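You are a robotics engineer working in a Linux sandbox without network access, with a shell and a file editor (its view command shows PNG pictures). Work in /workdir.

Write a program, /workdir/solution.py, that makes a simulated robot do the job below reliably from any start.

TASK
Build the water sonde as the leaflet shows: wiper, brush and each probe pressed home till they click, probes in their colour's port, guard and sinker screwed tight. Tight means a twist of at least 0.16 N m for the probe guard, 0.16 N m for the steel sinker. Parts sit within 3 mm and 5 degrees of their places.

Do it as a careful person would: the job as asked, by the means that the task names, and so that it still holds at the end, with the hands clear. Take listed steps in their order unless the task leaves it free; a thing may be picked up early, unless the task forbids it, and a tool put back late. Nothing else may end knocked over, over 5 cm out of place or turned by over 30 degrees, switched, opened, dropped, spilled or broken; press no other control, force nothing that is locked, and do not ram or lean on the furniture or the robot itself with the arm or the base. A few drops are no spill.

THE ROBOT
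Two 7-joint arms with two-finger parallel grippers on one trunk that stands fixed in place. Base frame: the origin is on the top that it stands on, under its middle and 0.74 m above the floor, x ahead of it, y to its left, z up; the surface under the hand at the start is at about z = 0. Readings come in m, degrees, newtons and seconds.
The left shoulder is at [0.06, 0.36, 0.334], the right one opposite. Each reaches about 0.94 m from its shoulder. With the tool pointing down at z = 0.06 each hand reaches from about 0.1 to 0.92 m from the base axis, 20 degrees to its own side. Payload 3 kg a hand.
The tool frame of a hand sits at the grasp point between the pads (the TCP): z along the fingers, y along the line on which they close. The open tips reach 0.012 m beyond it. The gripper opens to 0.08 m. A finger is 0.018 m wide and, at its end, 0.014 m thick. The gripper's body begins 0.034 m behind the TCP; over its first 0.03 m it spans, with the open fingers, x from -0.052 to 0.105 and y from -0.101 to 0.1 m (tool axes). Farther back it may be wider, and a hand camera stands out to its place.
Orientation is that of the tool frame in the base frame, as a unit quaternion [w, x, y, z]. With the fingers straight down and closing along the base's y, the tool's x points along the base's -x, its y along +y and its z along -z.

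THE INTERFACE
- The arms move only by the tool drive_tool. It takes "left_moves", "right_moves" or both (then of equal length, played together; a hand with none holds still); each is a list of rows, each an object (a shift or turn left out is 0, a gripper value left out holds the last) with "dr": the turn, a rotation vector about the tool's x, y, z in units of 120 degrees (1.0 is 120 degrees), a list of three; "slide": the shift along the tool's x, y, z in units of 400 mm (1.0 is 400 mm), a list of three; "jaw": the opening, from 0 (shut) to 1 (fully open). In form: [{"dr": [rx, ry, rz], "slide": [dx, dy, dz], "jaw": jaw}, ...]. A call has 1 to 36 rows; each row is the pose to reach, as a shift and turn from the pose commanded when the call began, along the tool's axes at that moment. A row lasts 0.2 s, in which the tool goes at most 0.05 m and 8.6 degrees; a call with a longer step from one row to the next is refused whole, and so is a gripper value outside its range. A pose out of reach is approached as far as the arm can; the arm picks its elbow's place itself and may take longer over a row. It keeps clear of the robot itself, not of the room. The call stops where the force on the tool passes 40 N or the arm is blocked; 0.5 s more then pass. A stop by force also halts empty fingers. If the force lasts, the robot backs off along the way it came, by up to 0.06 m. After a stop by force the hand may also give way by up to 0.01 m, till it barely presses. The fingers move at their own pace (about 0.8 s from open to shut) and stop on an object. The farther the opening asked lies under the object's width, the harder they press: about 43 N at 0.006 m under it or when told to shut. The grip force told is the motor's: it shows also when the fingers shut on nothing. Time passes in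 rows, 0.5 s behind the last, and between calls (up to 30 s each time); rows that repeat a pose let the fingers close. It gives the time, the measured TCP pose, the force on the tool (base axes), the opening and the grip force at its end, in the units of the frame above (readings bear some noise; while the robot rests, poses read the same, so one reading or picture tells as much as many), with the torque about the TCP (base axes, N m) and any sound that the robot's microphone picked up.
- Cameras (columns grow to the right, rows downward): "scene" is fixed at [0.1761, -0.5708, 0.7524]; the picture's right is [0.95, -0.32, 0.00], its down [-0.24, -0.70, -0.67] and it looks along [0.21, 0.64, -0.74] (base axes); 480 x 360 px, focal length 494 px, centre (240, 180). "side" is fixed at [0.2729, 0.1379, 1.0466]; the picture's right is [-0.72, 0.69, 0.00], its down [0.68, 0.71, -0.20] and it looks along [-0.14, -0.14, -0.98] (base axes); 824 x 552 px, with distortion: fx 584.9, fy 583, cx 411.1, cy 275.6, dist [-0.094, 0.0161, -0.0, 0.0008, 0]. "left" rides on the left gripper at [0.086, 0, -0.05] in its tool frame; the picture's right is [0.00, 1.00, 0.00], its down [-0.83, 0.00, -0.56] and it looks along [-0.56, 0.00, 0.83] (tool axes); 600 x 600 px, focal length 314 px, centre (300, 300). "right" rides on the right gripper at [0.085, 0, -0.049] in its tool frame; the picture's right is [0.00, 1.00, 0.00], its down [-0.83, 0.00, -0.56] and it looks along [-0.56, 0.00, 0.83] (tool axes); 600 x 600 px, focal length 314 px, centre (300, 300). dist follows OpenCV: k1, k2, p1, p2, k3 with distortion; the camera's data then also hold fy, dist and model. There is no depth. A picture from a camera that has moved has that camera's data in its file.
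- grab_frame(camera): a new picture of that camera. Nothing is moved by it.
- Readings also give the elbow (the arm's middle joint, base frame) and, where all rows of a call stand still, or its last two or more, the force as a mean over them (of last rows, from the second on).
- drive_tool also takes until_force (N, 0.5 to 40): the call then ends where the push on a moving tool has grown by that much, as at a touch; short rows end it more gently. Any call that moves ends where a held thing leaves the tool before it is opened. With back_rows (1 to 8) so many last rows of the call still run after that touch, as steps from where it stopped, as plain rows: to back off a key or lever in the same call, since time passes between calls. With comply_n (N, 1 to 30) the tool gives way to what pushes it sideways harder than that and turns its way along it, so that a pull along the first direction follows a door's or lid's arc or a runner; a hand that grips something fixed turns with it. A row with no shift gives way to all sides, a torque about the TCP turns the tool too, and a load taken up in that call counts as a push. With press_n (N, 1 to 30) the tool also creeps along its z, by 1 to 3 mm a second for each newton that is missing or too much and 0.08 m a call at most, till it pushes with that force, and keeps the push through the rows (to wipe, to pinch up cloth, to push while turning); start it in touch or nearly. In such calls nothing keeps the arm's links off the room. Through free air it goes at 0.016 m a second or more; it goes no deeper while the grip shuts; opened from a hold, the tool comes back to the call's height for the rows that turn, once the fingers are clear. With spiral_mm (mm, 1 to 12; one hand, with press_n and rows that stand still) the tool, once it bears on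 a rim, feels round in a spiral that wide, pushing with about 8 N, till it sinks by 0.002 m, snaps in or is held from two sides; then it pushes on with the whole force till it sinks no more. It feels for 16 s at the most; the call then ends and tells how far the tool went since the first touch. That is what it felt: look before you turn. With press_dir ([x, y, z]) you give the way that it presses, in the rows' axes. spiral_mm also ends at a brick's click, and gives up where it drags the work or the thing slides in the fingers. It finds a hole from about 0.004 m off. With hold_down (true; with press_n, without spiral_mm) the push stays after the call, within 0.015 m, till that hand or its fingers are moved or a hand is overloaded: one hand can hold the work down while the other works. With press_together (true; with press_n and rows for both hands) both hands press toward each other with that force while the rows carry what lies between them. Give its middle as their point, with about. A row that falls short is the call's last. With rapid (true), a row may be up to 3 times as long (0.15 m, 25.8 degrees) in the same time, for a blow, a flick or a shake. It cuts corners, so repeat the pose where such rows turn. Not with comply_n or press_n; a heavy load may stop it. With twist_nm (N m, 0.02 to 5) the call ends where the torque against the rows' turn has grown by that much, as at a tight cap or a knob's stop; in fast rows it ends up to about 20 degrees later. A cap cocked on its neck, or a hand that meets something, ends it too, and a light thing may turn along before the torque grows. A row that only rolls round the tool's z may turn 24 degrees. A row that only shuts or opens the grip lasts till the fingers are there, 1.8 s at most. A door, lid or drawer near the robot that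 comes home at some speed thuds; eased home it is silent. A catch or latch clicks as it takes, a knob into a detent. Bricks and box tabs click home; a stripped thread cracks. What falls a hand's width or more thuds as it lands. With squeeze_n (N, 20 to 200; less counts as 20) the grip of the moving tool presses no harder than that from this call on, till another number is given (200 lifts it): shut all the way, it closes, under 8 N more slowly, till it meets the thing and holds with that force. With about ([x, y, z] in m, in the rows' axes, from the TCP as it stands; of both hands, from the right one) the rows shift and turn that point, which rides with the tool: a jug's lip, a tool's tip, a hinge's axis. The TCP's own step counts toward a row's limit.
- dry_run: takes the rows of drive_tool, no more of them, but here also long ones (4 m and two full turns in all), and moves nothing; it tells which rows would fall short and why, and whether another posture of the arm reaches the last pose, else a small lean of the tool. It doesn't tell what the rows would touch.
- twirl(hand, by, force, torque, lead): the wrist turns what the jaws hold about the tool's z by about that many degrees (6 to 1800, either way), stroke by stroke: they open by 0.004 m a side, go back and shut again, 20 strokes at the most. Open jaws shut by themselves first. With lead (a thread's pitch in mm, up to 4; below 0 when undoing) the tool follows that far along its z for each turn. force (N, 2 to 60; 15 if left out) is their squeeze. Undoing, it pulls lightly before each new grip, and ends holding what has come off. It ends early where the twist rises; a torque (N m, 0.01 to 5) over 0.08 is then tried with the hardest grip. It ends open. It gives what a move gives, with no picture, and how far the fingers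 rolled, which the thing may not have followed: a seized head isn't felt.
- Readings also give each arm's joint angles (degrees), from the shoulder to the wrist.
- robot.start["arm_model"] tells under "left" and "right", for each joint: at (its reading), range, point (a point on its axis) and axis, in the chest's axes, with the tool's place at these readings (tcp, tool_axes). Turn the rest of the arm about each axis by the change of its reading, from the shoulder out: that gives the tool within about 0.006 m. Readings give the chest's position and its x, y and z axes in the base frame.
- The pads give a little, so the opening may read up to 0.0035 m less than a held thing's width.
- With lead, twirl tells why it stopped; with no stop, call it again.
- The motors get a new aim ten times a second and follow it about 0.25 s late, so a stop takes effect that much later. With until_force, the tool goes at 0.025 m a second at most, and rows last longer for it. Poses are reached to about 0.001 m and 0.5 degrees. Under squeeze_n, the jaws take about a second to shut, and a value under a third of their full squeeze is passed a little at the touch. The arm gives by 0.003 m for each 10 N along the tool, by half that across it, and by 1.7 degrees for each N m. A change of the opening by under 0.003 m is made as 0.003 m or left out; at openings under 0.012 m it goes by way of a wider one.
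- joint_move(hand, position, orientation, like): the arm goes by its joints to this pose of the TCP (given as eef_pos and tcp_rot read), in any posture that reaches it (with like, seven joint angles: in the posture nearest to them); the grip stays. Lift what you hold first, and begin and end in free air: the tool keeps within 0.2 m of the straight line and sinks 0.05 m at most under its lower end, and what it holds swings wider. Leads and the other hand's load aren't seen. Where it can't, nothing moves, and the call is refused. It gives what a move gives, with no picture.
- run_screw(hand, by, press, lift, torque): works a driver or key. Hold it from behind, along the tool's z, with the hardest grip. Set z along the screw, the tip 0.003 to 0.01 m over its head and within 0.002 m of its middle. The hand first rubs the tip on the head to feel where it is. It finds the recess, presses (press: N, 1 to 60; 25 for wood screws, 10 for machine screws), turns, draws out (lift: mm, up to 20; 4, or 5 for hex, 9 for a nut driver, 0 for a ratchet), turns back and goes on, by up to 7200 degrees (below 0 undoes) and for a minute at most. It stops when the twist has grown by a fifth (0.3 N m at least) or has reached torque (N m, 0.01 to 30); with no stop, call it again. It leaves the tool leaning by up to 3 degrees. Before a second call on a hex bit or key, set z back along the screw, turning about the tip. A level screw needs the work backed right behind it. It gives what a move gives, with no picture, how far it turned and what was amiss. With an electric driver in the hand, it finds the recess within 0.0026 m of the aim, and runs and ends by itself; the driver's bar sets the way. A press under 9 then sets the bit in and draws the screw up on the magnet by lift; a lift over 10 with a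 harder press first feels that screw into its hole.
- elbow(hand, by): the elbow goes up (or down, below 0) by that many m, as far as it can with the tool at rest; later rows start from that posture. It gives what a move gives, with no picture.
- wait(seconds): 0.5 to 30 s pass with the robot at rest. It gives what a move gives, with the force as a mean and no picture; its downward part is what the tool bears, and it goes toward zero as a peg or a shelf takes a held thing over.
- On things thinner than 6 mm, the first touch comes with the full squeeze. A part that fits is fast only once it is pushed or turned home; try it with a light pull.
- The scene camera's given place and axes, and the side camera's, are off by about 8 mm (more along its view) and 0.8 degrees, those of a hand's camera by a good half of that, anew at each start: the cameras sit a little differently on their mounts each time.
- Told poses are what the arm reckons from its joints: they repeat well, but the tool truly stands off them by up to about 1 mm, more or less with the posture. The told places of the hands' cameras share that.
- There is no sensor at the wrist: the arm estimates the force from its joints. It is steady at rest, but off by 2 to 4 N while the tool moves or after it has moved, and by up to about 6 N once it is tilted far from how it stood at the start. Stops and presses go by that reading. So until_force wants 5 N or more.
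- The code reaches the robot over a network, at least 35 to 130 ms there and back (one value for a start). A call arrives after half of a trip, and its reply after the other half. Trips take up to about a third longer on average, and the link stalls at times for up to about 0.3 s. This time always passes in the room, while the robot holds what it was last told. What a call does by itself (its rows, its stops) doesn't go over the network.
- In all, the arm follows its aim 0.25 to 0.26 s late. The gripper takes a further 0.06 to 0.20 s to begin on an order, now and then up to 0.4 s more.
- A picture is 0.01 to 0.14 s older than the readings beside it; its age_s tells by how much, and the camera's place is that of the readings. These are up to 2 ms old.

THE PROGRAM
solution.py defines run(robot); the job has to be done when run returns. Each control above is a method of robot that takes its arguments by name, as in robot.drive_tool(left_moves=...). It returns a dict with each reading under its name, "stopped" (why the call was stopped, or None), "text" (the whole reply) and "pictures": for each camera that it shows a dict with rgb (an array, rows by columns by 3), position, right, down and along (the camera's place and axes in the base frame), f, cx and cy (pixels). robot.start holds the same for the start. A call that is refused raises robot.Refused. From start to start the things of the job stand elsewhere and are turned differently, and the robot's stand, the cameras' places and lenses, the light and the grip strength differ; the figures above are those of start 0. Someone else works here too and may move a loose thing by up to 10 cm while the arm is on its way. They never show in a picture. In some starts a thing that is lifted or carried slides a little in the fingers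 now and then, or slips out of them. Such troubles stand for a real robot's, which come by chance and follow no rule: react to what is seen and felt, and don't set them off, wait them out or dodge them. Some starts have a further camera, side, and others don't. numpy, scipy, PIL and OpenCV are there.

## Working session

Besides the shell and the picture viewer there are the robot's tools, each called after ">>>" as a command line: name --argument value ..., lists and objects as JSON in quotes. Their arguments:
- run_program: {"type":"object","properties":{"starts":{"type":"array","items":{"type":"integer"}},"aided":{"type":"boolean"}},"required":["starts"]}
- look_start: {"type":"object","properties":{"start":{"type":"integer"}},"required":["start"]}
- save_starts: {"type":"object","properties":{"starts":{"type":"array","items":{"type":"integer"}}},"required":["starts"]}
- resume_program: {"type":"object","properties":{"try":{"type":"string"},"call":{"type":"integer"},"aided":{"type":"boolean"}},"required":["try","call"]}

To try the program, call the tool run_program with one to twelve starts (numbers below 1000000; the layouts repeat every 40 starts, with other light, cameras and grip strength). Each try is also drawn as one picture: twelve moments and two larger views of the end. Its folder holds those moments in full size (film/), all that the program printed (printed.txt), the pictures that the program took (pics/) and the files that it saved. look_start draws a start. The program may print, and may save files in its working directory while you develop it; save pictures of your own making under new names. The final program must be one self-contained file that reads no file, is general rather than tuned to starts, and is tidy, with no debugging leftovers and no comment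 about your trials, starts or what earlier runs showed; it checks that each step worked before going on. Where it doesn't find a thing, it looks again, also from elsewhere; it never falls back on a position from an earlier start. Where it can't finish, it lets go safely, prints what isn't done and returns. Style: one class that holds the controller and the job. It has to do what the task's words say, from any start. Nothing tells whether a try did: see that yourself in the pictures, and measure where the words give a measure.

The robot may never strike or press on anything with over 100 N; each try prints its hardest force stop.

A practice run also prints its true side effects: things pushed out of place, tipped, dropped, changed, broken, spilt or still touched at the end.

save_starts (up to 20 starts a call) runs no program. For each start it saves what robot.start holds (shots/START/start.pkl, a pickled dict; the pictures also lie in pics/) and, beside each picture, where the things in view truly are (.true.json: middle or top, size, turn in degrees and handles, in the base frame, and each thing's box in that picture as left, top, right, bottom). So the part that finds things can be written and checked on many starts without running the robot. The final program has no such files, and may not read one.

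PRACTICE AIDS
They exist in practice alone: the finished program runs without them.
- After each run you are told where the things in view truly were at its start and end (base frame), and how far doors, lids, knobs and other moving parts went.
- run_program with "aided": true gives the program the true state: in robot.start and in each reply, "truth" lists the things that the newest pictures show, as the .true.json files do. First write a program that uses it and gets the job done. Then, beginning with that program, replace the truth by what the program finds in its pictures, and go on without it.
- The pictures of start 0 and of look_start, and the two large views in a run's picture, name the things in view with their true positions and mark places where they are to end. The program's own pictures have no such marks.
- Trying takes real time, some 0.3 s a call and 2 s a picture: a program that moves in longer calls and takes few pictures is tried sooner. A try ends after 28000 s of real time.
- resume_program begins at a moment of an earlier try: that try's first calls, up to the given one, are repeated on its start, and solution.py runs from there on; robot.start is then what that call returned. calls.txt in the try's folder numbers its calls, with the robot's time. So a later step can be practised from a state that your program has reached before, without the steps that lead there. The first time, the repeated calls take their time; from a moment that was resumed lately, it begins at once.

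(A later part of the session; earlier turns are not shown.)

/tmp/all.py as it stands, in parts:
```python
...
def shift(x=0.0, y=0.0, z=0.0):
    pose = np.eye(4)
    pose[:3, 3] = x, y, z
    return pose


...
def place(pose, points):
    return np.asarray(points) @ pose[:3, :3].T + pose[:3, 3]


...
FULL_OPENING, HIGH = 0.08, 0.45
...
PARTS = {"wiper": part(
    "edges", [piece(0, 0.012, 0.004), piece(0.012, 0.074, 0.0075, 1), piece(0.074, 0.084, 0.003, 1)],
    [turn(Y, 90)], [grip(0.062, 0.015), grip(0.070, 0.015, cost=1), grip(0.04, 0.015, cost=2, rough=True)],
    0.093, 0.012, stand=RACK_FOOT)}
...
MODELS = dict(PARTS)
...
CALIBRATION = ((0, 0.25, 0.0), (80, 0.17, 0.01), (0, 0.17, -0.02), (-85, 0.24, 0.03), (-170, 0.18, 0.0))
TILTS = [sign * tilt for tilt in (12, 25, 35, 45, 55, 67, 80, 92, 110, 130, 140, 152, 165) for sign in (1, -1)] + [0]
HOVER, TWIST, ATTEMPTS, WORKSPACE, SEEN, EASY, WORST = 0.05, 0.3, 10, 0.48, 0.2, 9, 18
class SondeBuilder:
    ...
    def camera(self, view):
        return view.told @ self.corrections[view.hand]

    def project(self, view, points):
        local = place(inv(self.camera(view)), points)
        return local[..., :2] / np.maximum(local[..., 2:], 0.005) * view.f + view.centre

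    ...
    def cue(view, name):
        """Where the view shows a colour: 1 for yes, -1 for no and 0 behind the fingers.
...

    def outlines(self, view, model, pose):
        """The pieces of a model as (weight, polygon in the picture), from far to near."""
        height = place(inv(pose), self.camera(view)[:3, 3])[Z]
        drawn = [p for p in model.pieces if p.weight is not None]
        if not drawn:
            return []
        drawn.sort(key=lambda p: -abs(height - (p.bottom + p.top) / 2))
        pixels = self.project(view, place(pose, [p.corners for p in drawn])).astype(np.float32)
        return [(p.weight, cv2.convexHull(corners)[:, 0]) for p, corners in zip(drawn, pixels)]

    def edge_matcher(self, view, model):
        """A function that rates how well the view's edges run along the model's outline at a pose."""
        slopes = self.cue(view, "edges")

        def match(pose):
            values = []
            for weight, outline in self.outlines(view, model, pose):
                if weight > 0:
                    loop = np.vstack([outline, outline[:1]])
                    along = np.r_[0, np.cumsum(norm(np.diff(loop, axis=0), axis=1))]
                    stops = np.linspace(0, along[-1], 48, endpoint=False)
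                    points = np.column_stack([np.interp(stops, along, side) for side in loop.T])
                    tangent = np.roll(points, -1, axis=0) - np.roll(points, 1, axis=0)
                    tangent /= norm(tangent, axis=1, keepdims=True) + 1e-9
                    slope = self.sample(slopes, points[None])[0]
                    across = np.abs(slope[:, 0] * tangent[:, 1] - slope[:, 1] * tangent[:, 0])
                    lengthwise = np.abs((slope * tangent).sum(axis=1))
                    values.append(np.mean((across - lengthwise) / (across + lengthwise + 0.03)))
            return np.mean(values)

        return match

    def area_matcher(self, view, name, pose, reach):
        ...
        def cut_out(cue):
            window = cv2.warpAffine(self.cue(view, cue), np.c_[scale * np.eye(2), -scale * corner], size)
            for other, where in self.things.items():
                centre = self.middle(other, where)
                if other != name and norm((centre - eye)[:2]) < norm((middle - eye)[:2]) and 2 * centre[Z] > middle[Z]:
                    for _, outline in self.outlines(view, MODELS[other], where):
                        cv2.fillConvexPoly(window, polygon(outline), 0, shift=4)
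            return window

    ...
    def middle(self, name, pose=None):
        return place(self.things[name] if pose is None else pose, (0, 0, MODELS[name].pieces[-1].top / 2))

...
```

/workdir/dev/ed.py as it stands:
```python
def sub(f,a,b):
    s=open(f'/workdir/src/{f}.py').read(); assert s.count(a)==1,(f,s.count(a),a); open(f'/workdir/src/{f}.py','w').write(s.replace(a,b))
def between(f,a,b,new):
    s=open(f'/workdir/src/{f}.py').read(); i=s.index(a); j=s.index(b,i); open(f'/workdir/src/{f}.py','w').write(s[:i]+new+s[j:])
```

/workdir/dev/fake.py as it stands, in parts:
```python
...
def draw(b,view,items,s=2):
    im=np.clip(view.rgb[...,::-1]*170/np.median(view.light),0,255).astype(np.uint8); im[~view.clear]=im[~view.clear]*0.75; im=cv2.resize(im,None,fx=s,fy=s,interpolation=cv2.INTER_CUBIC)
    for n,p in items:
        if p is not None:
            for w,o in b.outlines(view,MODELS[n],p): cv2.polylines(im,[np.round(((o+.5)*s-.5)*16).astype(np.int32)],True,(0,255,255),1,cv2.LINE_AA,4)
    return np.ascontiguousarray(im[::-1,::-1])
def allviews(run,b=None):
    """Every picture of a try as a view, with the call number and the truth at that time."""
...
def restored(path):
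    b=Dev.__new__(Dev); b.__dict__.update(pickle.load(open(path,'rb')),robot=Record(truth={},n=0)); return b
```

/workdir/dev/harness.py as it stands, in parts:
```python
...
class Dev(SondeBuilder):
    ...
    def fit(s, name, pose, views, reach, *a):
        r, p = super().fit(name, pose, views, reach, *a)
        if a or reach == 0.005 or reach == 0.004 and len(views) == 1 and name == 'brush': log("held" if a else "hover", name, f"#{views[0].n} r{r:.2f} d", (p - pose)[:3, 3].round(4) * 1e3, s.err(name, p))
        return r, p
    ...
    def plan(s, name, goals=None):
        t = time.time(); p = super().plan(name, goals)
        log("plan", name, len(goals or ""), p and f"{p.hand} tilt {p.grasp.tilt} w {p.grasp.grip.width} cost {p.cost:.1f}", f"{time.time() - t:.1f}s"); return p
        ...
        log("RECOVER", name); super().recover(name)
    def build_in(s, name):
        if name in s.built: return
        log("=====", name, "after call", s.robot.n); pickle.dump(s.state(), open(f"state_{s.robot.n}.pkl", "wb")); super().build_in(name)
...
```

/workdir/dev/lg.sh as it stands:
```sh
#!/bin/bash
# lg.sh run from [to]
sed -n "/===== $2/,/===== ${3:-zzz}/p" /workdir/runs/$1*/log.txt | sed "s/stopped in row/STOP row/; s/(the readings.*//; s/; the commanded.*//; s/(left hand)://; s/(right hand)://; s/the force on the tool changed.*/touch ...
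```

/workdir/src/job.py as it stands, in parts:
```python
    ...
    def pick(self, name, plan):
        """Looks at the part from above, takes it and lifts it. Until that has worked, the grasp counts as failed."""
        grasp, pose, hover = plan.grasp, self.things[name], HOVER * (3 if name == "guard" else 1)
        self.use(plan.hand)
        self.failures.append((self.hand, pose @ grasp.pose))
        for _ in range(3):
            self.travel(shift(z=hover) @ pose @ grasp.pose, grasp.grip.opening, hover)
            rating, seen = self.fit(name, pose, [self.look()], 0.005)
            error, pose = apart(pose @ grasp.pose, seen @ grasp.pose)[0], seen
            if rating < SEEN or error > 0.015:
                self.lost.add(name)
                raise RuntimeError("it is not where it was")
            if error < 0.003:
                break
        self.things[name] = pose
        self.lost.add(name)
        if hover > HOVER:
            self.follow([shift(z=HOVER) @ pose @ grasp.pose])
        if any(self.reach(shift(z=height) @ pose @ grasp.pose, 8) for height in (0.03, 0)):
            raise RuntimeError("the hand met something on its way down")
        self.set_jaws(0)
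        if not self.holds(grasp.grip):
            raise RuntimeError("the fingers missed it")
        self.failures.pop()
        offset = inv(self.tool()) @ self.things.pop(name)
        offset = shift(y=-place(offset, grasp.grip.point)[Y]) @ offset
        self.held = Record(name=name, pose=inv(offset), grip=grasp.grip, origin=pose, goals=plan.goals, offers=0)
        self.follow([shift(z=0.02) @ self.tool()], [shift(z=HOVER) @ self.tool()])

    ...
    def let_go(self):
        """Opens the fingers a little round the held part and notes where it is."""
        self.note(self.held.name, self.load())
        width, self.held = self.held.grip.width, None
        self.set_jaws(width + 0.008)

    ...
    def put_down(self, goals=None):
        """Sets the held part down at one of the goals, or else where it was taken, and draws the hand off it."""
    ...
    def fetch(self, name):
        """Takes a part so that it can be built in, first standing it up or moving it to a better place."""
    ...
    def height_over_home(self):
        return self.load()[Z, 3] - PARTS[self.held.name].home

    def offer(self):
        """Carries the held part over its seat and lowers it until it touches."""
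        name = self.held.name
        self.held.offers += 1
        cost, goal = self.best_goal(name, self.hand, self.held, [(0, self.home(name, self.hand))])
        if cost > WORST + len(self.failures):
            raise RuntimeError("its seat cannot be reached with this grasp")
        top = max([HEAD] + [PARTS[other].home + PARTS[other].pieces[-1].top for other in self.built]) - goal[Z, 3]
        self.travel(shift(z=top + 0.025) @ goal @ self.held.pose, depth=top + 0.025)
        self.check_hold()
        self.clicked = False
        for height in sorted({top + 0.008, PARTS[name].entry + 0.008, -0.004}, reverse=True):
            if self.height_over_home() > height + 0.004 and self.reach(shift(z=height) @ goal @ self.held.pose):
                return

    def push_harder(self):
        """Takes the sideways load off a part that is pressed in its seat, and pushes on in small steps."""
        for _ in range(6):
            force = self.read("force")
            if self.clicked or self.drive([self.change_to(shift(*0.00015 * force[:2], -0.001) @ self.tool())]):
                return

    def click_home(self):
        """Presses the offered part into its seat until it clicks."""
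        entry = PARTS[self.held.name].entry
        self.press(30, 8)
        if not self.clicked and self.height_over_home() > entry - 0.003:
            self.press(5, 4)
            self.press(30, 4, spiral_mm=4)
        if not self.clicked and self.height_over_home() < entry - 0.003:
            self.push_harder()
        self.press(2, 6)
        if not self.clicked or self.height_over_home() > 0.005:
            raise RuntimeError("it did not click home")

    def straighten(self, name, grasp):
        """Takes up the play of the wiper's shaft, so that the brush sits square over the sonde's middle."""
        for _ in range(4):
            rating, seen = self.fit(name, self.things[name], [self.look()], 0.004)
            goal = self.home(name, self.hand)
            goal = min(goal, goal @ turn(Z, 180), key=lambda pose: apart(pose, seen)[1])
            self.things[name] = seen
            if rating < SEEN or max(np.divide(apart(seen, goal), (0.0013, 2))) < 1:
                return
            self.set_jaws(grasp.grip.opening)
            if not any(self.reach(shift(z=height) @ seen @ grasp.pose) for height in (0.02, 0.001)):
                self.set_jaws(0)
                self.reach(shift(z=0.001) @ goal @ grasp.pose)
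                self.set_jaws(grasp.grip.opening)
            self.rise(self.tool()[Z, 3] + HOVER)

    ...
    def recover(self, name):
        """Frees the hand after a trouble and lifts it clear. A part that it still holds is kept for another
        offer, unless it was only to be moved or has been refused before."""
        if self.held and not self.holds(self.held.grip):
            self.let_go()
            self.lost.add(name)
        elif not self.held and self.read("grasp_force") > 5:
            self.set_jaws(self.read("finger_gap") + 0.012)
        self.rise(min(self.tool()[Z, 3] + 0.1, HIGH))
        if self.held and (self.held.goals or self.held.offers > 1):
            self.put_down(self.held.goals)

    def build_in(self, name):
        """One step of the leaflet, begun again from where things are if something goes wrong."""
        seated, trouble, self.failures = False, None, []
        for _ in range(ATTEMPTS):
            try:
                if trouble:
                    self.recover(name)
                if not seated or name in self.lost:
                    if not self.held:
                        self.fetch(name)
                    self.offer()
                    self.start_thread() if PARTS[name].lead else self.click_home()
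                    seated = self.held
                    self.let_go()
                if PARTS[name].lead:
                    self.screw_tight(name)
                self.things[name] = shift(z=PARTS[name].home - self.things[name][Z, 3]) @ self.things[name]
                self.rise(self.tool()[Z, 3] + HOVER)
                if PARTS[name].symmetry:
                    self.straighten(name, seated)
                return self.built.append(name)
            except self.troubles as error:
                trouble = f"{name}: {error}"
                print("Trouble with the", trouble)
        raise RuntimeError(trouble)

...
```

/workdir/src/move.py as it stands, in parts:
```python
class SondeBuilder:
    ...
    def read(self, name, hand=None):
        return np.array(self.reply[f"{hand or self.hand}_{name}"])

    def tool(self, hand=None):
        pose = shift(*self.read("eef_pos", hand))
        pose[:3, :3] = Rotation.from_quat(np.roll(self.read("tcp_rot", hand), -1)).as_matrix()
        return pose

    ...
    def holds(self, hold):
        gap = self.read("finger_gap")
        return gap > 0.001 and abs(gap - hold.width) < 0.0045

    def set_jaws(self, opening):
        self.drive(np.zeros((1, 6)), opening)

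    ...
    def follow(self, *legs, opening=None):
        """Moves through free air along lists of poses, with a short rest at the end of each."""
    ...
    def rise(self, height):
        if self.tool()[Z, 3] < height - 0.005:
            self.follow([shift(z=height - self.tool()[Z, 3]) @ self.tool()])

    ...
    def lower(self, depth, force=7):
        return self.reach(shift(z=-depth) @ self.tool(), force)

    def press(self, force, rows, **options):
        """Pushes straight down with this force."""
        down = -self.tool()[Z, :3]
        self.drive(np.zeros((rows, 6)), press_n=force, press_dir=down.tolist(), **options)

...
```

>>> resume_program --try "025_start45" --call 185 --aided true

```text
start 45: the program ran to its end; ended at 558 s after 149 calls; force stops 0; side effects: none; picture: runs/027_start45/film.png
truly, at the start (base frame, m): wiper motor middle [0.22, 0.108, 0.052], turned -72.0 degrees; acidity probe middle [0.252, 0.171, 0.047], turned -72.0 degrees; conductivity probe middle [0.189, 0.204, 0.047], turned -72.0 degrees; oxygen probe middle [0.267, 0.123, 0.047], turned -72.0 degrees; turbidity probe middle [0.205, 0.156, 0.047], turned -72.0 degrees; nitrate probe middle [0.237, 0.219, 0.047], turned -72.0 degrees; wiper brush middle [0.385, 0.193, 0.008], turned 69.0 degrees; probe guard middle [0.239, -0.182, 0.043], turned -26.0 degrees; steel sinker middle [0.419, -0.259, 0.011], turned 99.0 degrees; bleed knob middle [0.39, 0.46, 0.01], turned -90.0 degrees; vacuum gauge middle [0.4, 0.55, 0.017], turned -90.0 degrees; extraction cartridge middle [0.295, 0.441, 0.047], turned -90.0 degrees; extraction cartridge middle [0.295, 0.487, 0.047], turned -90.0 degrees; extraction cartridge middle [0.295, 0.533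, 0.047], turned -90.0 degrees; leaflet middle [0.552, 0.097, 0.133], turned -85.0 degrees; extraction cartridge middle [0.295, 0.579, 0.047], turned -90.0 degrees
truly, at the end (base frame, m): wiper motor middle [0.29, 0.0, 0.135], turned 117.0 degrees; acidity probe middle [0.261, 0.001, 0.13], turned 172.0 degrees; conductivity probe middle [0.281, -0.028, 0.13], turned -153.0 degrees; oxygen probe middle [0.313, -0.017, 0.13], turned 119.0 degrees; turbidity probe middle [0.314, 0.018, 0.13], turned 126.0 degrees; nitrate probe middle [0.281, 0.028, 0.13], turned 35.0 degrees; wiper brush middle [0.291, 0.0, 0.176], turned 89.0 degrees; probe guard middle [0.29, 0.0, 0.161], turned -31.0 degrees; steel sinker middle [0.29, 0.0, 0.225], turned -180.0 degrees; leaflet middle [0.604, 0.74, 0.133], turned -90.0 degrees
Trouble with the sinker: it is not where it was
The sonde is built.
time 557.5
```

```bash
cd /workdir; grep -v "^  #" runs/027_start45/log.txt | cut -c1-150
```

```text
===== guard after call 0
find guard [3, 6] r0.72 err[-0.3 -0.7 -0.9] yaw -108.0 true -26.0 tilt 90
note guard [ 0.259  -0.1204  0.0421] err[-0.3 -0.7 -0.9] yaw -108.0 true -26.0 tilt 90
find sinker [3, 6] r0.48 err[-0.3 0.3 0.0] yaw 0.0 true 99.0 tilt 0
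note sinker [ 0.4187 -0.2587  0.    ] err[-0.3 0.3 0.0] yaw 0.0 true 99.0 tilt 0
plan guard 0 None 0.0s
plan guard 4 left tilt 80 w 0.0315 cost 10.0 0.7s
hover guard #13 r0.60 d [-0.1  0.   0. ] err[-0.6 -0.6 -0.9] yaw -108.2 true -26.0 tilt 90
note guard [ 0.1294 -0.1392  0.    ] err[-0.5 -0.2 -0.5] yaw 149.7 true -30.0 tilt 0
find guard [29, 32] r0.63 err[0.2 0.2 -0.5] yaw 0.0 true -30.0 tilt 0
note guard [ 0.1302 -0.1388  0.    ] err[0.2 0.2 -0.5] yaw 0.0 true -30.0 tilt 0
plan guard 0 left tilt 0 w 0.0315 cost 1.2 0.5s
hover guard #35 r0.53 d [0.1 0.4 0. ] err[0.3 0.6 -0.5] yaw 0.0 true -30.0 tilt 0
held guard #43 r0.49 d [ 0.6  0.  -0.6] err[1.0 0.9 -0.6] yaw 18.1 true -12.0 tilt 1
note guard [ 0.2904 -0.0005  0.099 ] err[0.4 -0.2 -0.5] yaw 17.6 true -12.0 tilt 0
===== sinker after call 78
find sinker [85, 88] r0.62 err[-0.0 -0.2 0.0] yaw 0.0 true 99.0 tilt 0
note sinker [ 0.419  -0.2592  0.    ] err[-0.0 -0.2 0.0] yaw 0.0 true 99.0 tilt 0
plan sinker 0 right tilt -12 w 0.042 cost 2.7 2.6s
hover sinker #91 r0.02 d [ 2.3 -3.8  0. ] err[-78.7 -52.0 0.0] yaw 0.0 true 99.0 tilt 0
RECOVER sinker
find sinker [95, 98] r0.46 err[0.3 -1.2 0.0] yaw 0.0 true 99.0 tilt 0
note sinker [ 0.5003 -0.2122  0.    ] err[0.3 -1.2 0.0] yaw 0.0 true 99.0 tilt 0
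plan sinker 0 right tilt 0 w 0.042 cost 2.1 1.6s
hover sinker #101 r0.37 d [-0.8  2.   0. ] err[-0.5 0.8 0.0] yaw 0.0 true 99.0 tilt 0
held sinker #109 r0.36 d [-0.1 -0.3  0.2] err[-0.4 0.2 0.5] yaw 107.9 true -153.0 tilt 0
note sinker [0.2897 0.0006 0.2179] err[-0.3 0.6 -0.1] yaw 107.8 true -153.0 tilt 0
```

>>> resume_program --try "025_start47" --call 180 --aided true

```text
start 47: the program ran to its end; ended at 669 s after 185 calls; force stops 0; side effects: none; picture: runs/028_start47/film.png
truly, at the start (base frame, m): wiper motor middle [0.171, -0.014, 0.052], turned -67.0 degrees; acidity probe middle [0.198, 0.051, 0.047], turned -67.0 degrees; conductivity probe middle [0.133, 0.078, 0.047], turned -67.0 degrees; oxygen probe middle [0.217, 0.005, 0.047], turned -67.0 degrees; turbidity probe middle [0.152, 0.032, 0.047], turned -67.0 degrees; nitrate probe middle [0.179, 0.097, 0.047], turned -67.0 degrees; wiper brush middle [0.333, 0.088, 0.008], turned 81.0 degrees; probe guard middle [0.413, -0.393, 0.043], turned -99.0 degrees; steel sinker middle [0.199, -0.17, 0.011], turned 120.0 degrees; leaflet middle [0.577, -0.067, 0.133], turned -85.0 degrees
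truly, at the end (base frame, m): wiper motor middle [0.29, -0.1, 0.135], turned -46.0 degrees; acidity probe middle [0.261, -0.1, 0.13], turned 145.0 degrees; conductivity probe middle [0.281, -0.128, 0.13], turned -79.0 degrees; oxygen probe middle [0.314, -0.117, 0.13], turned 139.0 degrees; turbidity probe middle [0.314, -0.082, 0.13], turned 127.0 degrees; nitrate probe middle [0.282, -0.072, 0.13], turned 37.0 degrees; wiper brush middle [0.291, -0.1, 0.176], turned 90.0 degrees; probe guard middle [0.29, -0.1, 0.161], turned 98.0 degrees; steel sinker middle [0.29, -0.1, 0.225], turned 122.0 degrees
Trouble with the brush: the fingers missed it
The sonde is built.
time 668.7
```

>>> resume_program --try "025_start52" --call 163 --aided true

```text
start 52: the program ran to its end; ended at 571 s after 170 calls; force stops 0; side effects: none; picture: runs/029_start52/film.png
truly, at the start (base frame, m): wiper motor middle [0.233, 0.211, 0.052], turned -92.0 degrees; acidity probe middle [0.284, 0.259, 0.047], turned -92.0 degrees; conductivity probe middle [0.236, 0.311, 0.047], turned -92.0 degrees; oxygen probe middle [0.283, 0.209, 0.047], turned -92.0 degrees; turbidity probe middle [0.234, 0.261, 0.047], turned -92.0 degrees; nitrate probe middle [0.286, 0.309, 0.047], turned -92.0 degrees; wiper brush middle [0.381, -0.021, 0.008], turned 0.0 degrees; probe guard middle [0.367, -0.187, 0.043], turned 121.0 degrees; steel sinker middle [0.215, -0.268, 0.011], turned -81.0 degrees; leaflet middle [0.562, 0.137, 0.133], turned -81.0 degrees; extraction cartridge middle [0.295, 0.541, 0.047], turned -90.0 degrees; probe block middle [0.259, 0.26, 0.011], turned -92.0 degrees; bleed knob middle [0.39, 0.56, 0.01], turned -90.0 degrees; extraction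 cartridge middle [0.295, 0.587, 0.047], turned -90.0 degrees; flow valve middle [0.245, 0.541, 0.025], turned -90.0 degrees; extraction cartridge middle [0.295, 0.633, 0.047], turned -90.0 degrees
truly, at the end (base frame, m): wiper motor middle [0.29, 0.1, 0.135], turned -38.0 degrees; acidity probe middle [0.261, 0.1, 0.13], turned -4.0 degrees; conductivity probe middle [0.281, 0.073, 0.13], turned 24.0 degrees; oxygen probe middle [0.313, 0.083, 0.13], turned -21.0 degrees; turbidity probe middle [0.314, 0.117, 0.13], turned -39.0 degrees; nitrate probe middle [0.281, 0.128, 0.13], turned -75.0 degrees; wiper brush middle [0.29, 0.1, 0.176], turned -90.0 degrees; probe guard middle [0.29, 0.1, 0.161], turned -84.0 degrees; steel sinker middle [0.29, 0.1, 0.225], turned 9.0 degrees
The sonde is built.
time 571.3
```

>>> resume_program --try "025_start46" --call 181 --aided true

```text
start 46: the program ran to its end; ended at 769 s after 221 calls; force stops 3, the hardest at 42 N; side effects: none; picture: runs/030_start46/film.png
truly, at the start (base frame, m): wiper motor middle [0.259, 0.1, 0.052], turned -110.0 degrees; acidity probe middle [0.323, 0.13, 0.047], turned -110.0 degrees; conductivity probe middle [0.293, 0.194, 0.047], turned -110.0 degrees; oxygen probe middle [0.306, 0.083, 0.047], turned -110.0 degrees; turbidity probe middle [0.276, 0.147, 0.047], turned -110.0 degrees; nitrate probe middle [0.34, 0.177, 0.047], turned -110.0 degrees; wiper brush middle [0.323, -0.185, 0.008], turned 162.0 degrees; probe guard middle [0.223, -0.333, 0.043], turned -3.0 degrees; steel sinker middle [0.135, -0.025, 0.011], turned 33.0 degrees; leaflet middle [0.527, 0.017, 0.133], turned -99.0 degrees
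truly, at the end (base frame, m): wiper motor middle [0.239, -0.051, 0.135], turned -153.0 degrees; acidity probe middle [0.211, -0.049, 0.13], turned -26.0 degrees; conductivity probe middle [0.23, -0.077, 0.13], turned -157.0 degrees; oxygen probe middle [0.264, -0.067, 0.13], turned 148.0 degrees; turbidity probe middle [0.264, -0.032, 0.13], turned -43.0 degrees; nitrate probe middle [0.231, -0.021, 0.13], turned 55.0 degrees; wiper brush middle [0.306, -0.208, 0.008], turned 175.0 degrees; probe guard middle [0.223, -0.333, 0.043], turned -3.0 degrees; steel sinker middle [0.135, -0.025, 0.011], turned 33.0 degrees
Trouble with the brush: it did not click home
Trouble with the brush: it did not click home
Trouble with the brush: it did not click home
Trouble with the brush: it did not click home
Trouble with the brush: it did not click home
Trouble with the brush: it did not click home
Trouble with the brush: it did not click home
Trouble with the brush: it did not click home
Trouble with the brush: it did not click home
Trouble with the brush: it did not click home
Stopped (brush: it did not click home). Not built in: brush, guard, sinker
time 768.6
```

```bash
cd /workdir; W=170 dev/lg.sh 030 brush | head -60
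```

```text
===== brush after call 0
  #2 t340.7 r 17  p[0.3627 -0.2211 0.3288] F[-0 2 -0] Tz0.12 g0.0796 q[20 -31 5 147 1 75 -9] head pan, tilt: [-6.1, 60.9]
  #5 t342.9 r 6  p[0.3081 -0.1374 0.3303] F[2 -0 -1] Tz-0.07 g0.0796 q[26 -31 13 147 8 76 1] head pan, tilt: [-6.1, 60.9]
find brush [3, 6] r0.87 err[0.8 -0.1 -0.3] yaw 161.7 true 162.0 tilt 0
note brush [ 0.3238 -0.1851  0.    ] err[0.8 -0.1 -0.3] yaw 161.7 true 162.0 tilt 0
find sinker [3, 6] r0.54 err[1.4 0.5 0.0] yaw 0.0 true 33.0 tilt 0
note sinker [ 0.1364 -0.0245  0.    ] err[1.4 0.5 0.0] yaw 0.0 true 33.0 tilt 0
find guard [3, 6] r0.67 err[0.3 1.8 -0.9] yaw -85.5 true -3.0 tilt 90
note guard [ 0.2181 -0.2659  0.0421] err[0.3 1.8 -0.9] yaw -85.5 true -3.0 tilt 90
plan brush 0 left tilt 0 w 0.014 cost 5.0 0.7s
  #7 t346.6 r 3  p[0.3081 -0.1372 0.4501] F[2 2 -2] Tz0.01 g0.0796 q[26 -34 12 131 6 94 1] head pan, tilt: [-6.1, 60.9]
  #8 t349.5 r JM  p[0.4128 -0.6776 0.4675] F[1 1 1] Tz-0.09 g0.0796 q[32 -38 -56 115 -31 86 -2] head pan, tilt: [-6.1, 60.9]
  #9 t350.8 l 2  p[0.4274 0.6678 0.4502] F[-2 -1 -0] Tz-0.01 g0.08 q[73 30 -126 117 24 82 -20] head pan, tilt: [-6.1, 60.9]
  #10 t355.8 l JM  p[0.2690 -0.0722 0.4499] F[1 0 0] Tz-0.13 g0.08 q[37 -16 24 117 7 78 -140] head pan, tilt: [-6.1, 60.9]
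  #12 t359.6 l 13  p[0.3235 -0.1846 0.0647] F[-0 -1 1] Tz-0.07 g0.0296 q[39 37 25 113 -25 35 -118] head pan, tilt: [-6.1, 60.9]
hover brush #13 r0.90 d [-0.1 -1.7  0. ] err[0.7 -1.7 -0.3] yaw 162.9 true 162.0 tilt 0
  #14 t361.7 l 6 {uf: 8} p[0.3239 -0.1872 0.0440] F[-2 -1 0] Tz0.17 g0.0296 q[41 39 23 112 -27 34 -115] head pan, tilt: [-6.1, 60.9]
  #15 t363.9 l 8 {uf: 8} p[0.3231 -0.1866 0.0146] F[-1 -1 -1] Tz0.05 g0.0296 q[42 43 21 111 -28 31 -114] head pan, tilt: [-6.1, 60.9]
  #16 t365.2 l 1  p[0.3235 -0.1868 0.0149] F[-1 -0 0] Tz0.11 g0.0139 q[42 43 21 111 -28 31 -114] head pan, tilt: [-6.1, 60.9]
  #17 t366.2 l 2  p[0.3238 -0.1865 0.0653] F[0 -2 1] Tz-0.06 g0.0139 q[41 36 24 113 -24 35 -117] head pan, tilt: [-6.1, 60.9]
  #19 t371.7 l 22  p[0.2392 -0.0513 0.2160] F[-0 -2 -1] Tz-0.17 g0.0139 q[40 -7 26 145 5 41 -27] head pan, tilt: [-6.1, 60.9]
held brush #20 r0.39 d [0.2 0.  0.3] err[-0.6 1.8 0.2] yaw -90.4 true -90.0 tilt 0
  #21 t373.6 l 5 {uf: 7} p[0.2402 -0.0515 0.1998] F[-0 -1 1] Tz0.11 g0.0139 q[40 -5 27 146 3 39 -25] head pan, tilt: [-6.1, 60.9]
  #22 t375.2 l 6 {uf: 7} p[0.2404 -0.0521 0.1918] F[-0 0 2] Tz0.10 g0.0139 q[40 -4 27 146 2 37 -25] head pan, tilt: [-6.1, 60.9] STOP row 5  touch
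  #23 t377.4 l 8 {press_n: 30} p[0.2413 -0.0553 0.1884] F[-2 -1 26] Tz0.10 g0.0141 q[40 -3 27 146 2 36 -25] head pan, tilt: [-6.1, 60.9]
  #24 t378.2 l 1  p[0.2407 -0.0557 0.1881] F[-1 -1 27] Tz0.15 g0.0141 q[40 -3 27 146 2 36 -24] head pan, tilt: [-6.1, 60.9]
  #25 t379.0 l 1  p[0.2408 -0.0558 0.1880] F[-3 -2 28] Tz0.15 g0.0141 q[40 -3 27 146 2 36 -24] head pan, tilt: [-6.1, 60.9]
  #26 t379.9 l 1  p[0.2408 -0.0558 0.1878] F[-1 -1 30] Tz0.17 g0.0141 q[40 -3 27 146 2 36 -24] head pan, tilt: [-6.1, 60.9]
  #27 t380.7 l 1  p[0.2406 -0.0564 0.1859] F[-1 -2 28] Tz0.11 g0.0141 q[40 -3 27 146 2 35 -24] head pan, tilt: [-6.1, 60.9]
  #28 t381.5 l 1  p[0.2406 -0.0564 0.1859] F[-1 -1 30] Tz0.10 g0.0139 q[40 -3 27 146 2 35 -24] head pan, tilt: [-6.1, 60.9]
  #29 t382.4 l 1  p[0.2405 -0.0567 0.1840] F[-1 -3 29] Tz0.12 g0.0143 q[40 -2 27 146 1 35 -24] head pan, tilt: [-6.1, 60.9]
  #30 t384.2 l 6 {press_n: 2} p[0.2393 -0.0531 0.1834] F[2 0 2] Tz0.01 g0.0141 q[40 -3 27 146 2 36 -24] head pan, tilt: [-6.1, 60.9]
RECOVER brush
  #31 t385.4 l 3  p[0.2388 -0.0532 0.2834] F[1 1 -2] Tz-0.22 g0.0141 q[41 -15 25 141 8 52 -29] head pan, tilt: [-6.1, 60.9]
  #33 t387.2 l 5  p[0.2405 -0.0505 0.2157] F[-2 -0 0] Tz0.27 g0.0141 q[40 -7 27 146 5 41 -27] head pan, tilt: [-6.1, 60.9]
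held brush #34 r0.11 d [-1.4 -0.  11.8] err[-1.9 0.6 8.4] yaw -90.5 true -83.0 tilt 44
  #35 t388.9 l 4 {uf: 7} p[0.2405 -0.0517 0.2004] F[-0 0 0] Tz0.23 g0.0141 q[40 -5 27 146 3 39 -26] head pan, tilt: [-6.1, 60.9]
  #36 t391.0 l 6 {uf: 7} p[0.2405 -0.0520 0.1833] F[0 -3 -0] Tz-0.02 g0.0141 q[39 -3 27 146 2 36 -24] head pan, tilt: [-6.1, 60.9] STOP row 6  touch
  #37 t393.2 l 8 {press_n: 30} p[0.2407 -0.0554 0.1827] F[-3 -1 31] Tz-0.03 g0.0141 q[39 -2 28 146 1 35 -24] head pan, tilt: [-6.1, 60.9]
  #38 t394.0 l 1  p[0.2404 -0.0552 0.1825] F[-2 -2 32] Tz-0.02 g0.0141 q[39 -2 28 146 1 35 -24] head pan, tilt: [-6.1, 60.9]
  #39 t395.0 l 1  p[0.2402 -0.0557 0.1827] F[-2 0 35] Tz-0.04 g0.0141 q[39 -2 28 146 1 35 -24] head pan, tilt: [-6.1, 60.9]
  #40 t395.9 l 1  p[0.2401 -0.0557 0.1827] F[-2 -0 37] Tz-0.03 g0.0141 q[39 -2 28 146 1 35 -24] head pan, tilt: [-6.1, 60.9]
  #41 t396.9 l 1  p[0.2402 -0.0557 0.1827] F[-0 -2 3] Tz-0.01 g0.0141 q[39 -2 28 146 1 35 -24] head pan, tilt: [-6.1, 60.9] STOP row 1  the force on the tool passed its l
  #42 t398.7 l 6 {press_n: 2} p[0.2402 -0.0558 0.1827] F[-0 -2 0] Tz0.01 g0.0141 q[39 -2 28 146 1 35 -24] head pan, tilt: [-6.1, 60.9]
RECOVER brush
  #43 t400.0 l 3  p[0.2392 -0.0551 0.2827] F[-2 -1 -1] Tz-0.16 g0.0141 q[40 -15 26 141 8 52 -29] head pan, tilt: [-6.1, 60.9]
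  #44 t401.4 l 4  p[0.2522 -0.0558 0.4501] F[1 0 -0] Tz-0.16 g0.0141 q[40 -21 22 122 8 77 -31] head pan, tilt: [-6.1, 60.9]
  #45 t404.0 l JM  p[0.2682 -0.0718 0.4501] F[-1 -1 0] Tz-0.03 g0.0141 q[42 -16 20 117 5 78 43] head pan, tilt: [-6.1, 60.9]
  #47 t407.4 l 13  p[0.3244 -0.1859 0.0643] F[0 -0 0] Tz0.06 g0.0141 q[44 36 20 113 -22 35 61] head pan, tilt: [-6.1, 60.9]
  #48 t410.0 l 17 {uf: 6} p[0.3242 -0.1865 0.0341] F[-0 -2 1] Tz0.00 g0.0141 q[45 40 18 112 -23 32 62] head pan, tilt: [-6.1, 60.9] STOP row 10  touch
  #49 t411.1 l 9 {uf: 6} p[0.3245 -0.1864 0.0341] F[-0 -2 1] Tz0.02 g0.0141 q[45 40 18 112 -23 32 62] head pan, tilt: [-6.1, 60.9] STOP row 2  touch
  #50 t412.1 l 9 {uf: 6} p[0.3245 -0.1864 0.0341] F[-1 -1 2] Tz0.04 g0.0141 q[45 40 18 112 -23 32 62] head pan, tilt: [-6.1, 60.9] STOP row 2  touch
  #51 t413.4 l 3 {press_n: 2} p[0.3244 -0.1865 0.0341] F[-1 -0 3] Tz0.04 g0.0141 q[46 40 18 112 -23 32 62] head pan, tilt: [-6.1, 60.9]
note brush [ 0.3243 -0.1864  0.0192] err[0.3 -0.4 -4.0] yaw -17.1 true -8.0 tilt 51
  #52 t414.4 l 1  p[0.3245 -0.1865 0.0331] F[-1 -1 -0] Tz0.14 g0.0221 q[46 40 18 112 -23 32 62] head pan, tilt: [-6.1, 60.9]
  #53 t415.6 l 3  p[0.3252 -0.1860 0.1084] F[0 1 -1] Tz-0.17 g0.0221 q[43 30 22 114 -18 39 59] head pan, tilt: [-6.1, 60.9]
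  #55 t419.0 l 10  p[0.2790 -0.2078 0.3301] F[-1 1 0] Tz-0.15 g0.08 q[38 20 36 95 -10 79 12] head pan, tilt: [-6.1, 60.9]
  #58 t421.2 l 6  p[0.3700 -0.1654 0.3298] F[-0 1 0] Tz-0.03 g0.08 q[32 20 32 94 -11 79 2] head pan, tilt: [-6.1, 60.9]
find brush [56, 59] r0.73 err[-0.1 -2.1 -0.3] yaw 173.2 true -7.0 tilt 90
note brush [ 0.3099 -0.1961  0.    ] err[-0.1 -2.1 -0.3] yaw 173.2 true -7.0 tilt 90
```

```bash
cd /workdir && W=170 dev/lg.sh 025_start46 brush guard | tail -42; W=170 dev/lg.sh 025_start46 wiper red | tail -8; grep calib runs/025_start46/log.txt
```

```text
  #190 t355.2 l JM  p[0.3234 -0.1855 0.4496] F[-0 -1 -0] Tz0.01 g0.08 q[21 11 48 91 -9 81 52] head pan, tilt: [-6.1, 60.9]
  #192 t359.4 l 14  p[0.3239 -0.1839 0.0648] F[-1 -1 -1] Tz-0.16 g0.0296 q[30 40 34 113 -35 38 69] head pan, tilt: [-6.1, 60.9]
hover brush #193 r0.90 d [-0.5 -1.2  0. ] err[0.4 -1.2 -0.3] yaw -17.5 true 162.0 tilt 0
  #194 t361.4 l 6 {uf: 8} p[0.3233 -0.1854 0.0445] F[-1 -1 0] Tz0.16 g0.0296 q[32 42 32 112 -37 36 70] head pan, tilt: [-6.1, 60.9]
  #195 t363.7 l 8 {uf: 8} p[0.3237 -0.1863 0.0149] F[-2 -1 -0] Tz-0.06 g0.0296 q[34 46 30 110 -40 36 72] head pan, tilt: [-6.1, 60.9]
  #196 t364.9 l 1  p[0.3237 -0.1863 0.0150] F[-2 -1 -0] Tz-0.04 g0.0139 q[34 46 30 110 -40 36 72] head pan, tilt: [-6.1, 60.9]
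  #197 t366.0 l 2  p[0.3234 -0.1861 0.0645] F[-0 -0 0] Tz-0.11 g0.0139 q[31 40 34 112 -36 39 70] head pan, tilt: [-6.1, 60.9]
  #199 t370.6 l 17  p[0.2400 -0.0513 0.2164] F[-3 0 -0] Tz0.06 g0.0139 q[10 -12 58 145 14 43 -33] head pan, tilt: [-6.1, 60.9]
held brush #200 r0.43 d [ 0.3  0.  -0.5] err[0.3 0.0 -0.4] yaw -89.8 true 91.0 tilt 0
  #201 t372.2 l 4 {uf: 7} p[0.2403 -0.0523 0.2012] F[0 1 -1] Tz0.03 g0.0139 q[8 -9 59 146 11 40 -31] head pan, tilt: [-6.1, 60.9]
  #202 t374.1 l 6 {uf: 7} p[0.2398 -0.0512 0.1844] F[0 -1 1] Tz0.06 g0.0139 q[7 -5 60 147 7 36 -28] head pan, tilt: [-6.1, 60.9] STOP row 6  touch
  #203 t376.4 l 8 {press_n: 30} p[0.2407 -0.0540 0.1832] F[-2 5 31] Tz0.11 g0.0139 q[6 -4 61 146 6 35 -27] head pan, tilt: [-6.1, 60.9] heard: snap
  #204 t378.2 l 6 {press_n: 2} p[0.2404 -0.0513 0.1831] F[1 -2 1] Tz0.00 g0.0139 q[7 -5 60 147 7 35 -28] head pan, tilt: [-6.1, 60.9]
note brush [ 0.2407 -0.0512  0.1676] err[0.7 -1.1 -0.7] yaw -89.6 true 91.0 tilt 1
  #205 t379.2 l 1  p[0.2392 -0.0513 0.1831] F[1 1 -0] Tz0.08 g0.0218 q[7 -5 61 147 7 36 -28] head pan, tilt: [-6.1, 60.9]
  #206 t380.2 l 2  p[0.2393 -0.0517 0.2333] F[-2 -0 -2] Tz-0.01 g0.0218 q[12 -15 55 144 16 45 -35] head pan, tilt: [-6.1, 60.9]
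hover brush #207 r0.57 d [1.9 0.  0. ] err[0.6 -1.1 -0.3] yaw -88.6 true 91.0 tilt 2
  #208 t381.5 l 1  p[0.2394 -0.0517 0.2330] F[-2 -0 -2] Tz-0.02 g0.0298 q[12 -15 55 144 16 45 -35] head pan, tilt: [-6.1, 60.9]
  #209 t383.7 l 8 {uf: 7} p[0.2428 -0.0510 0.2030] F[0 0 -0] Tz0.12 g0.0298 q[9 -9 58 146 12 39 -31] head pan, tilt: [-6.1, 60.9]
  #210 t385.3 l 5 {uf: 7} p[0.2420 -0.0509 0.1847] F[0 0 -1] Tz0.03 g0.0298 q[7 -5 60 147 7 36 -28] head pan, tilt: [-6.1, 60.9]
  #211 t386.8 l 1  p[0.2419 -0.0510 0.1848] F[-0 0 -1] Tz0.03 g0.0139 q[7 -5 60 147 7 36 -28] head pan, tilt: [-6.1, 60.9]
  #212 t387.6 l 1 {uf: 7} p[0.2405 -0.0517 0.1847] F[2 -0 -2] Tz-0.11 g0.0139 q[7 -5 60 146 7 36 -27] head pan, tilt: [-6.1, 60.9]
  #213 t388.6 l 1  p[0.2401 -0.0515 0.1846] F[0 1 -2] Tz-0.13 g0.0298 q[7 -5 60 146 7 36 -27] head pan, tilt: [-6.1, 60.9]
  #214 t389.6 l 2  p[0.2402 -0.0515 0.2347] F[0 -0 -2] Tz-0.26 g0.0298 q[12 -15 55 144 16 46 -35] head pan, tilt: [-6.1, 60.9]
hover brush #215 r0.56 d [-1.9 -2.7  0. ] err[-0.3 -2.8 -0.3] yaw -89.5 true 90.0 tilt 1
  #216 t390.7 l 1  p[0.2403 -0.0515 0.2345] F[-0 -0 -2] Tz-0.22 g0.0298 q[12 -15 55 144 16 46 -35] head pan, tilt: [-6.1, 60.9]
  #217 t392.9 l 8 {uf: 7} p[0.2401 -0.0546 0.2035] F[-1 1 0] Tz0.06 g0.0298 q[10 -9 58 146 12 39 -31] head pan, tilt: [-6.1, 60.9]
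  #218 t394.6 l 5 {uf: 7} p[0.2407 -0.0537 0.1845] F[0 0 -0] Tz0.15 g0.0298 q[8 -5 59 146 6 36 -27] head pan, tilt: [-6.1, 60.9]
  #219 t395.6 l 1  p[0.2408 -0.0536 0.1845] F[0 1 -0] Tz0.15 g0.0139 q[8 -5 59 146 6 36 -27] head pan, tilt: [-6.1, 60.9]
  #220 t396.4 l 1 {uf: 7} p[0.2400 -0.0519 0.1848] F[-1 -2 0] Tz0.08 g0.0139 q[8 -5 59 147 7 36 -28] head pan, tilt: [-6.1, 60.9]
  #221 t397.7 l 1  p[0.2398 -0.0516 0.1847] F[-2 0 -0] Tz-0.05 g0.0298 q[8 -5 59 147 7 36 -28] head pan, tilt: [-6.1, 60.9]
  #222 t398.7 l 2  p[0.2390 -0.0517 0.2351] F[-1 -1 -1] Tz-0.13 g0.0298 q[11 -16 56 144 18 46 -36] head pan, tilt: [-6.1, 60.9]
hover brush #223 r0.57 d [-0.3  4.2  0. ] err[0.4 -0.6 -0.3] yaw -90.2 true 90.0 tilt 1
  #224 t399.8 l 1  p[0.2394 -0.0516 0.2348] F[-2 -1 -1] Tz-0.14 g0.0298 q[11 -15 56 144 17 46 -36] head pan, tilt: [-6.1, 60.9]
  #225 t402.0 l 8 {uf: 7} p[0.2407 -0.0500 0.2035] F[1 -0 0] Tz0.08 g0.0298 q[9 -10 59 146 13 39 -33] head pan, tilt: [-6.1, 60.9]
  #226 t403.6 l 5 {uf: 7} p[0.2397 -0.0492 0.1841] F[-0 -0 -0] Tz0.06 g0.0298 q[7 -6 61 147 9 36 -30] head pan, tilt: [-6.1, 60.9]
  #227 t404.9 l 1  p[0.2397 -0.0493 0.1842] F[-0 -0 -0] Tz0.07 g0.0139 q[7 -6 60 147 9 36 -30] head pan, tilt: [-6.1, 60.9]
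  #228 t405.7 l 1 {uf: 7} p[0.2399 -0.0510 0.1843] F[-1 0 0] Tz0.11 g0.0139 q[6 -5 61 146 7 37 -28] head pan, tilt: [-6.1, 60.9]
  #229 t406.7 l 1  p[0.2401 -0.0512 0.1844] F[0 -0 0] Tz0.16 g0.0298 q[6 -5 61 146 6 36 -27] head pan, tilt: [-6.1, 60.9]
  #230 t407.8 l 2  p[0.2401 -0.0512 0.2348] F[-1 -2 0] Tz-0.15 g0.0298 q[11 -15 56 144 16 46 -35] head pan, tilt: [-6.1, 60.9]
hover brush #231 r0.57 d [-0.1 -2.1  0. ] err[0.4 -1.8 -0.3] yaw -89.6 true 90.0 tilt 0
===== guard after call 231
  #62 t100.8 r 5 {uf: 7} p[0.2397 -0.0493 0.1748] F[2 1 0] Tz0.07 g0.0149 q[58 -16 3 163 2 33 48] head pan, tilt: [-6.1, 60.9]
  #63 t102.5 r 6 {uf: 7} p[0.2403 -0.0500 0.1600] F[2 1 -2] Tz-0.03 g0.0149 q[57 -13 3 163 2 30 47] head pan, tilt: [-6.1, 60.9] STOP row 6  touch
  #64 t104.7 r 8 {press_n: 30} p[0.2410 -0.0493 0.1551] F[-1 -7 29] Tz-0.06 g0.0149 q[57 -12 3 163 2 29 47] head pan, tilt: [-6.1, 60.9] heard: snap
  #65 t106.6 r 6 {press_n: 2} p[0.2406 -0.0494 0.1551] F[3 -1 3] Tz0.01 g0.0149 q[57 -12 3 163 2 28 48] head pan, tilt: [-6.1, 60.9]
note wiper [ 0.2409 -0.049   0.0928] err[0.8 0.9 -0.2] yaw -108.6 true 139.0 tilt 1
  #66 t108.2 r 1  p[0.2406 -0.0494 0.1550] F[1 0 1] Tz-0.02 g0.0229 q[57 -12 3 163 2 28 48] head pan, tilt: [-6.1, 60.9]
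  #67 t109.2 r 2  p[0.2402 -0.0497 0.2047] F[-0 0 0] Tz-0.04 g0.0229 q[57 -21 4 162 2 39 47] head pan, tilt: [-6.1, 60.9]
===== red probe after call 67
calib left [ 1.4 -3.8  1.8] [-0.07  0.4  -0.27] sonde [ 0.2402 -0.0511] 0.36 {'red': -108, 'yellow': -36, 'green': 36, 'blue': 180, 'purple': 108}
calib right [ 1.8 -3.3  0.4] [-0.01 -0.35  0.62] sonde [ 0.2401 -0.0494] -0.44 {'red': -108, 'yellow': -36, 'green': 36, 'blue': 180, 'purple': 108}
```

```bash
cd /workdir/dev && cat > t5.py <<'EOF'
from fake import *
b=restored('/workdir/runs/025_start46/state_231.pkl'); b,V=allviews('025_start46',b)
ims=[]
for v in V:
    if v.n in (200,215):
        p=b.things['brush']; im=draw(b,v,[('brush',p)] if v.n>200 else [],1)
        c=np.uint8((b.cue(v,'orange')+1)*127)[::-1,::-1]
        ims.append(np.vstack([im[100:450,150:450],cv2.cvtColor(c,cv2.COLOR_GRAY2BGR)[100:450,150:450]]))
cv2.imwrite('/tmp/a.png',np.hstack(ims))
EOF
python t5.py; cd ..; for f in runs/02[25789]_*/log.txt; do awk '/=====/{n=$2} /press_n.: 30/{ if (prev ~ /until_force/) {match(prev,/p\[[^]]*\]/); a=substr(prev,RSTART,RLENGTH); split(a,A," "); match($0,/p\[[^]]*\]/); c=substr($0,RSTART,RLENGTH); split(c,C," "); printf "%s:%.1f%s ", substr(n,1,2), (A[3]-C[3])*1000, ($0 ~ /snap|click/)?"":"!"}} {prev=$0} END{print ""}' $f; done
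```

```text
wi:7.7 re:7.2 ye:10.1 gr:7.1 bl:9.1 pu:7.9 br:1.4 
wi:6.6 re:3.9 ye:3.4 gr:10.9 bl:4.7 pu:4.2 br:0.3! br:1.2 
wi:6.9 re:0.1! ye:7.4 gr:3.9 bl:7.2 pu:7.2 br:1.2 
wi:7.3 re:8.0 ye:5.2 gr:6.8 bl:4.8 pu:4.7 br:1.5 
wi:7.3 re:3.6 ye:6.4 
wi:4.7 re:7.3 ye:0.3! gr:7.8 bl:10.8 pu:6.8 br:1.3 
wi:7.1 re:7.5 ye:5.3 gr:9.1 bl:7.7 pu:5.0 br:1.5 
wi:4.9 re:4.6 ye:6.2 gr:8.4 bl:5.2 pu:7.3 br:1.2 
wi:7.0 re:4.7 ye:5.2 gr:6.6 bl:6.9 pu:5.2 br:1.5 
wi:7.0 re:4.9 ye:4.7 gr:7.0 bl:6.9 pu:8.5 br:1.9 
wi:5.0 re:6.1 ye:5.5 gr:6.3 bl:11.0 pu:7.0 br:1.2 
wi:6.6 re:5.0 ye:7.0 gr:7.1 bl:7.3 pu:6.1 br:2.1 
wi:4.4 re:8.3 ye:4.7 gr:7.5 bl:5.1 pu:6.5 br:1.2 

br:1.5 
br:2.4 
```

View /tmp/a.png

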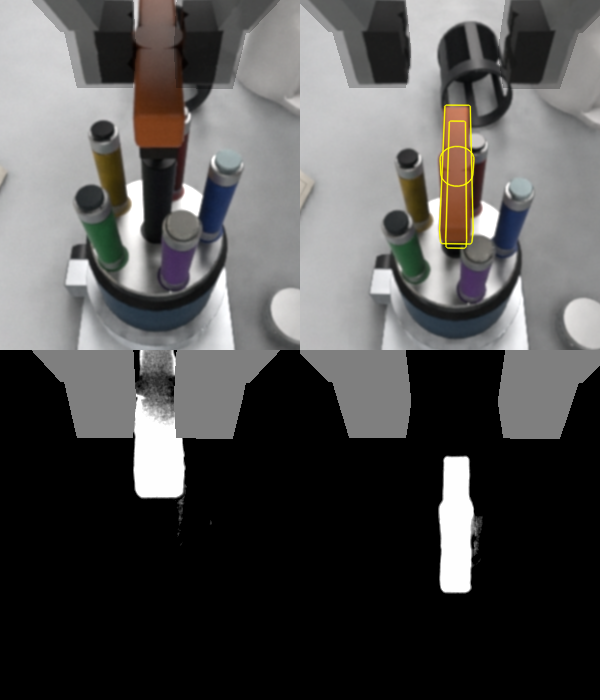

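```bash
cd /workdir/dev && cat > /tmp/e.py <<'EOF'
from ed import *
between('see','    def outlines(self, view, model, pose):','    def edge_matcher','''    def outlines(self, view, model, pose, above=-1.0):
        """The pieces of a model that reach above a height, as (weight, polygon in the picture), from far to near."""
        height = place(inv(pose), self.camera(view)[:3, 3])[Z]
        drawn = sorted((p for p in model.pieces if p.weight is not None),
                       key=lambda p: -abs(height - (p.bottom + p.top) / 2))
        corners = place(pose, np.reshape([p.corners for p in drawn], (len(drawn), 48, 3)))
        return [(p.weight, cv2.convexHull(pixels)[:, 0]) for p, pixels, top in
                zip(drawn, self.project(view, corners).astype(np.float32), corners[..., Z].max(axis=1)) if top > above]

''')
sub('see','''                centre = self.middle(other, where)
                if other != name and norm((centre - eye)[:2]) < norm((middle - eye)[:2]) and 2 * centre[Z] > middle[Z]:
                    for _, outline in self.outlines(view, MODELS[other], where):
''','''                if other != name and norm((self.middle(other) - eye)[:2]) < norm((middle - eye)[:2]):
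                    for _, outline in self.outlines(view, MODELS[other], where, middle[Z] + 0.002):
''')
between('job','    def click_home(self):','    def straighten(','''    def feel_for_seat(self):
        """Taps round the spot where the offered part stands on a rim, until it sinks in."""
        entry, start = PARTS[self.held.name].entry, self.tool()
        for step in TAPS:
            if self.height_over_home() > entry - 0.003:
                self.press(12, 4)
            if self.height_over_home() < entry - 0.004 or self.clicked:
                return
            self.follow([shift(z=0.005) @ self.tool()], [shift(step.real, step.imag, 0.005) @ start])
            self.lower(entry + 0.008)
        raise RuntimeError("it did not find its seat")

    def click_home(self):
        """Presses the offered part into its seat until it clicks."""
        self.feel_for_seat()
        self.press(30, 8)
        self.push_harder()
        self.press(2, 6)
        if not self.clicked or self.height_over_home() > 0.005:
            raise RuntimeError("it did not click home")

''')
sub('job','''            if self.height_over_home() > entry - 0.003:
                self.press(12, 4)''','''            if self.height_over_home() > entry - 0.004:
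                self.press(12, 4)''')
sub('head','''TILTS = [''','''TAPS = [0.002 * ring * np.exp(1j * np.pi * k / 3 / ring) for ring in (1, 2) for k in range(6 * ring)] + [0j]
TILTS = [''')
sub('job',', goals=plan.goals, offers=0)',', goals=plan.goals)')
sub('job','''        self.held.offers += 1
''','')
between('job','        """Frees the hand after a trouble','    def build_in','''        """Frees the hand after a trouble and lifts it clear. The part may then lie in any way."""
        if self.held and not self.holds(self.held.grip):
            self.let_go()
            self.lost.add(name)
        elif not self.held and self.read("grasp_force") > 5:
            self.set_jaws(self.read("finger_gap") + 0.012)
        self.rise(min(self.tool()[Z, 3] + 0.1, HIGH))
        if self.held:
            self.put_down(self.held.goals)
        self.rests[name] = PARTS[name].rests

''')
sub('job','''                    if not self.held:
                        self.fetch(name)
''','''                    self.fetch(name)
''')
EOF
PYTHONPATH=. python /tmp/e.py && cat > t5.py <<'EOF'
from fake import *
b=restored('/workdir/runs/025_start46/state_231.pkl'); b,V=allviews('025_start46',b)
for v in V:
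    if v.n in (207,215,223,231):
        b.robot.truth=v.truth; b.fit('brush',b.things['brush'],[v],0.004)
EOF
python t5.py
```

```text
hover brush #207 r0.88 d [2.3 0.5 0. ] err[0.6 -1.2 -0.3] yaw -89.3 true 91.0 tilt 2
hover brush #215 r0.88 d [ 0.4 -0.2  0. ] err[-0.2 -1.0 -0.3] yaw -89.3 true 90.0 tilt 1
hover brush #223 r0.90 d [0.1 2.3 0. ] err[0.5 -0.4 -0.3] yaw -89.7 true 90.0 tilt 1
hover brush #231 r0.89 d [-0.   0.4  0. ] err[0.3 -1.3 -0.3] yaw -89.3 true 90.0 tilt 0
```

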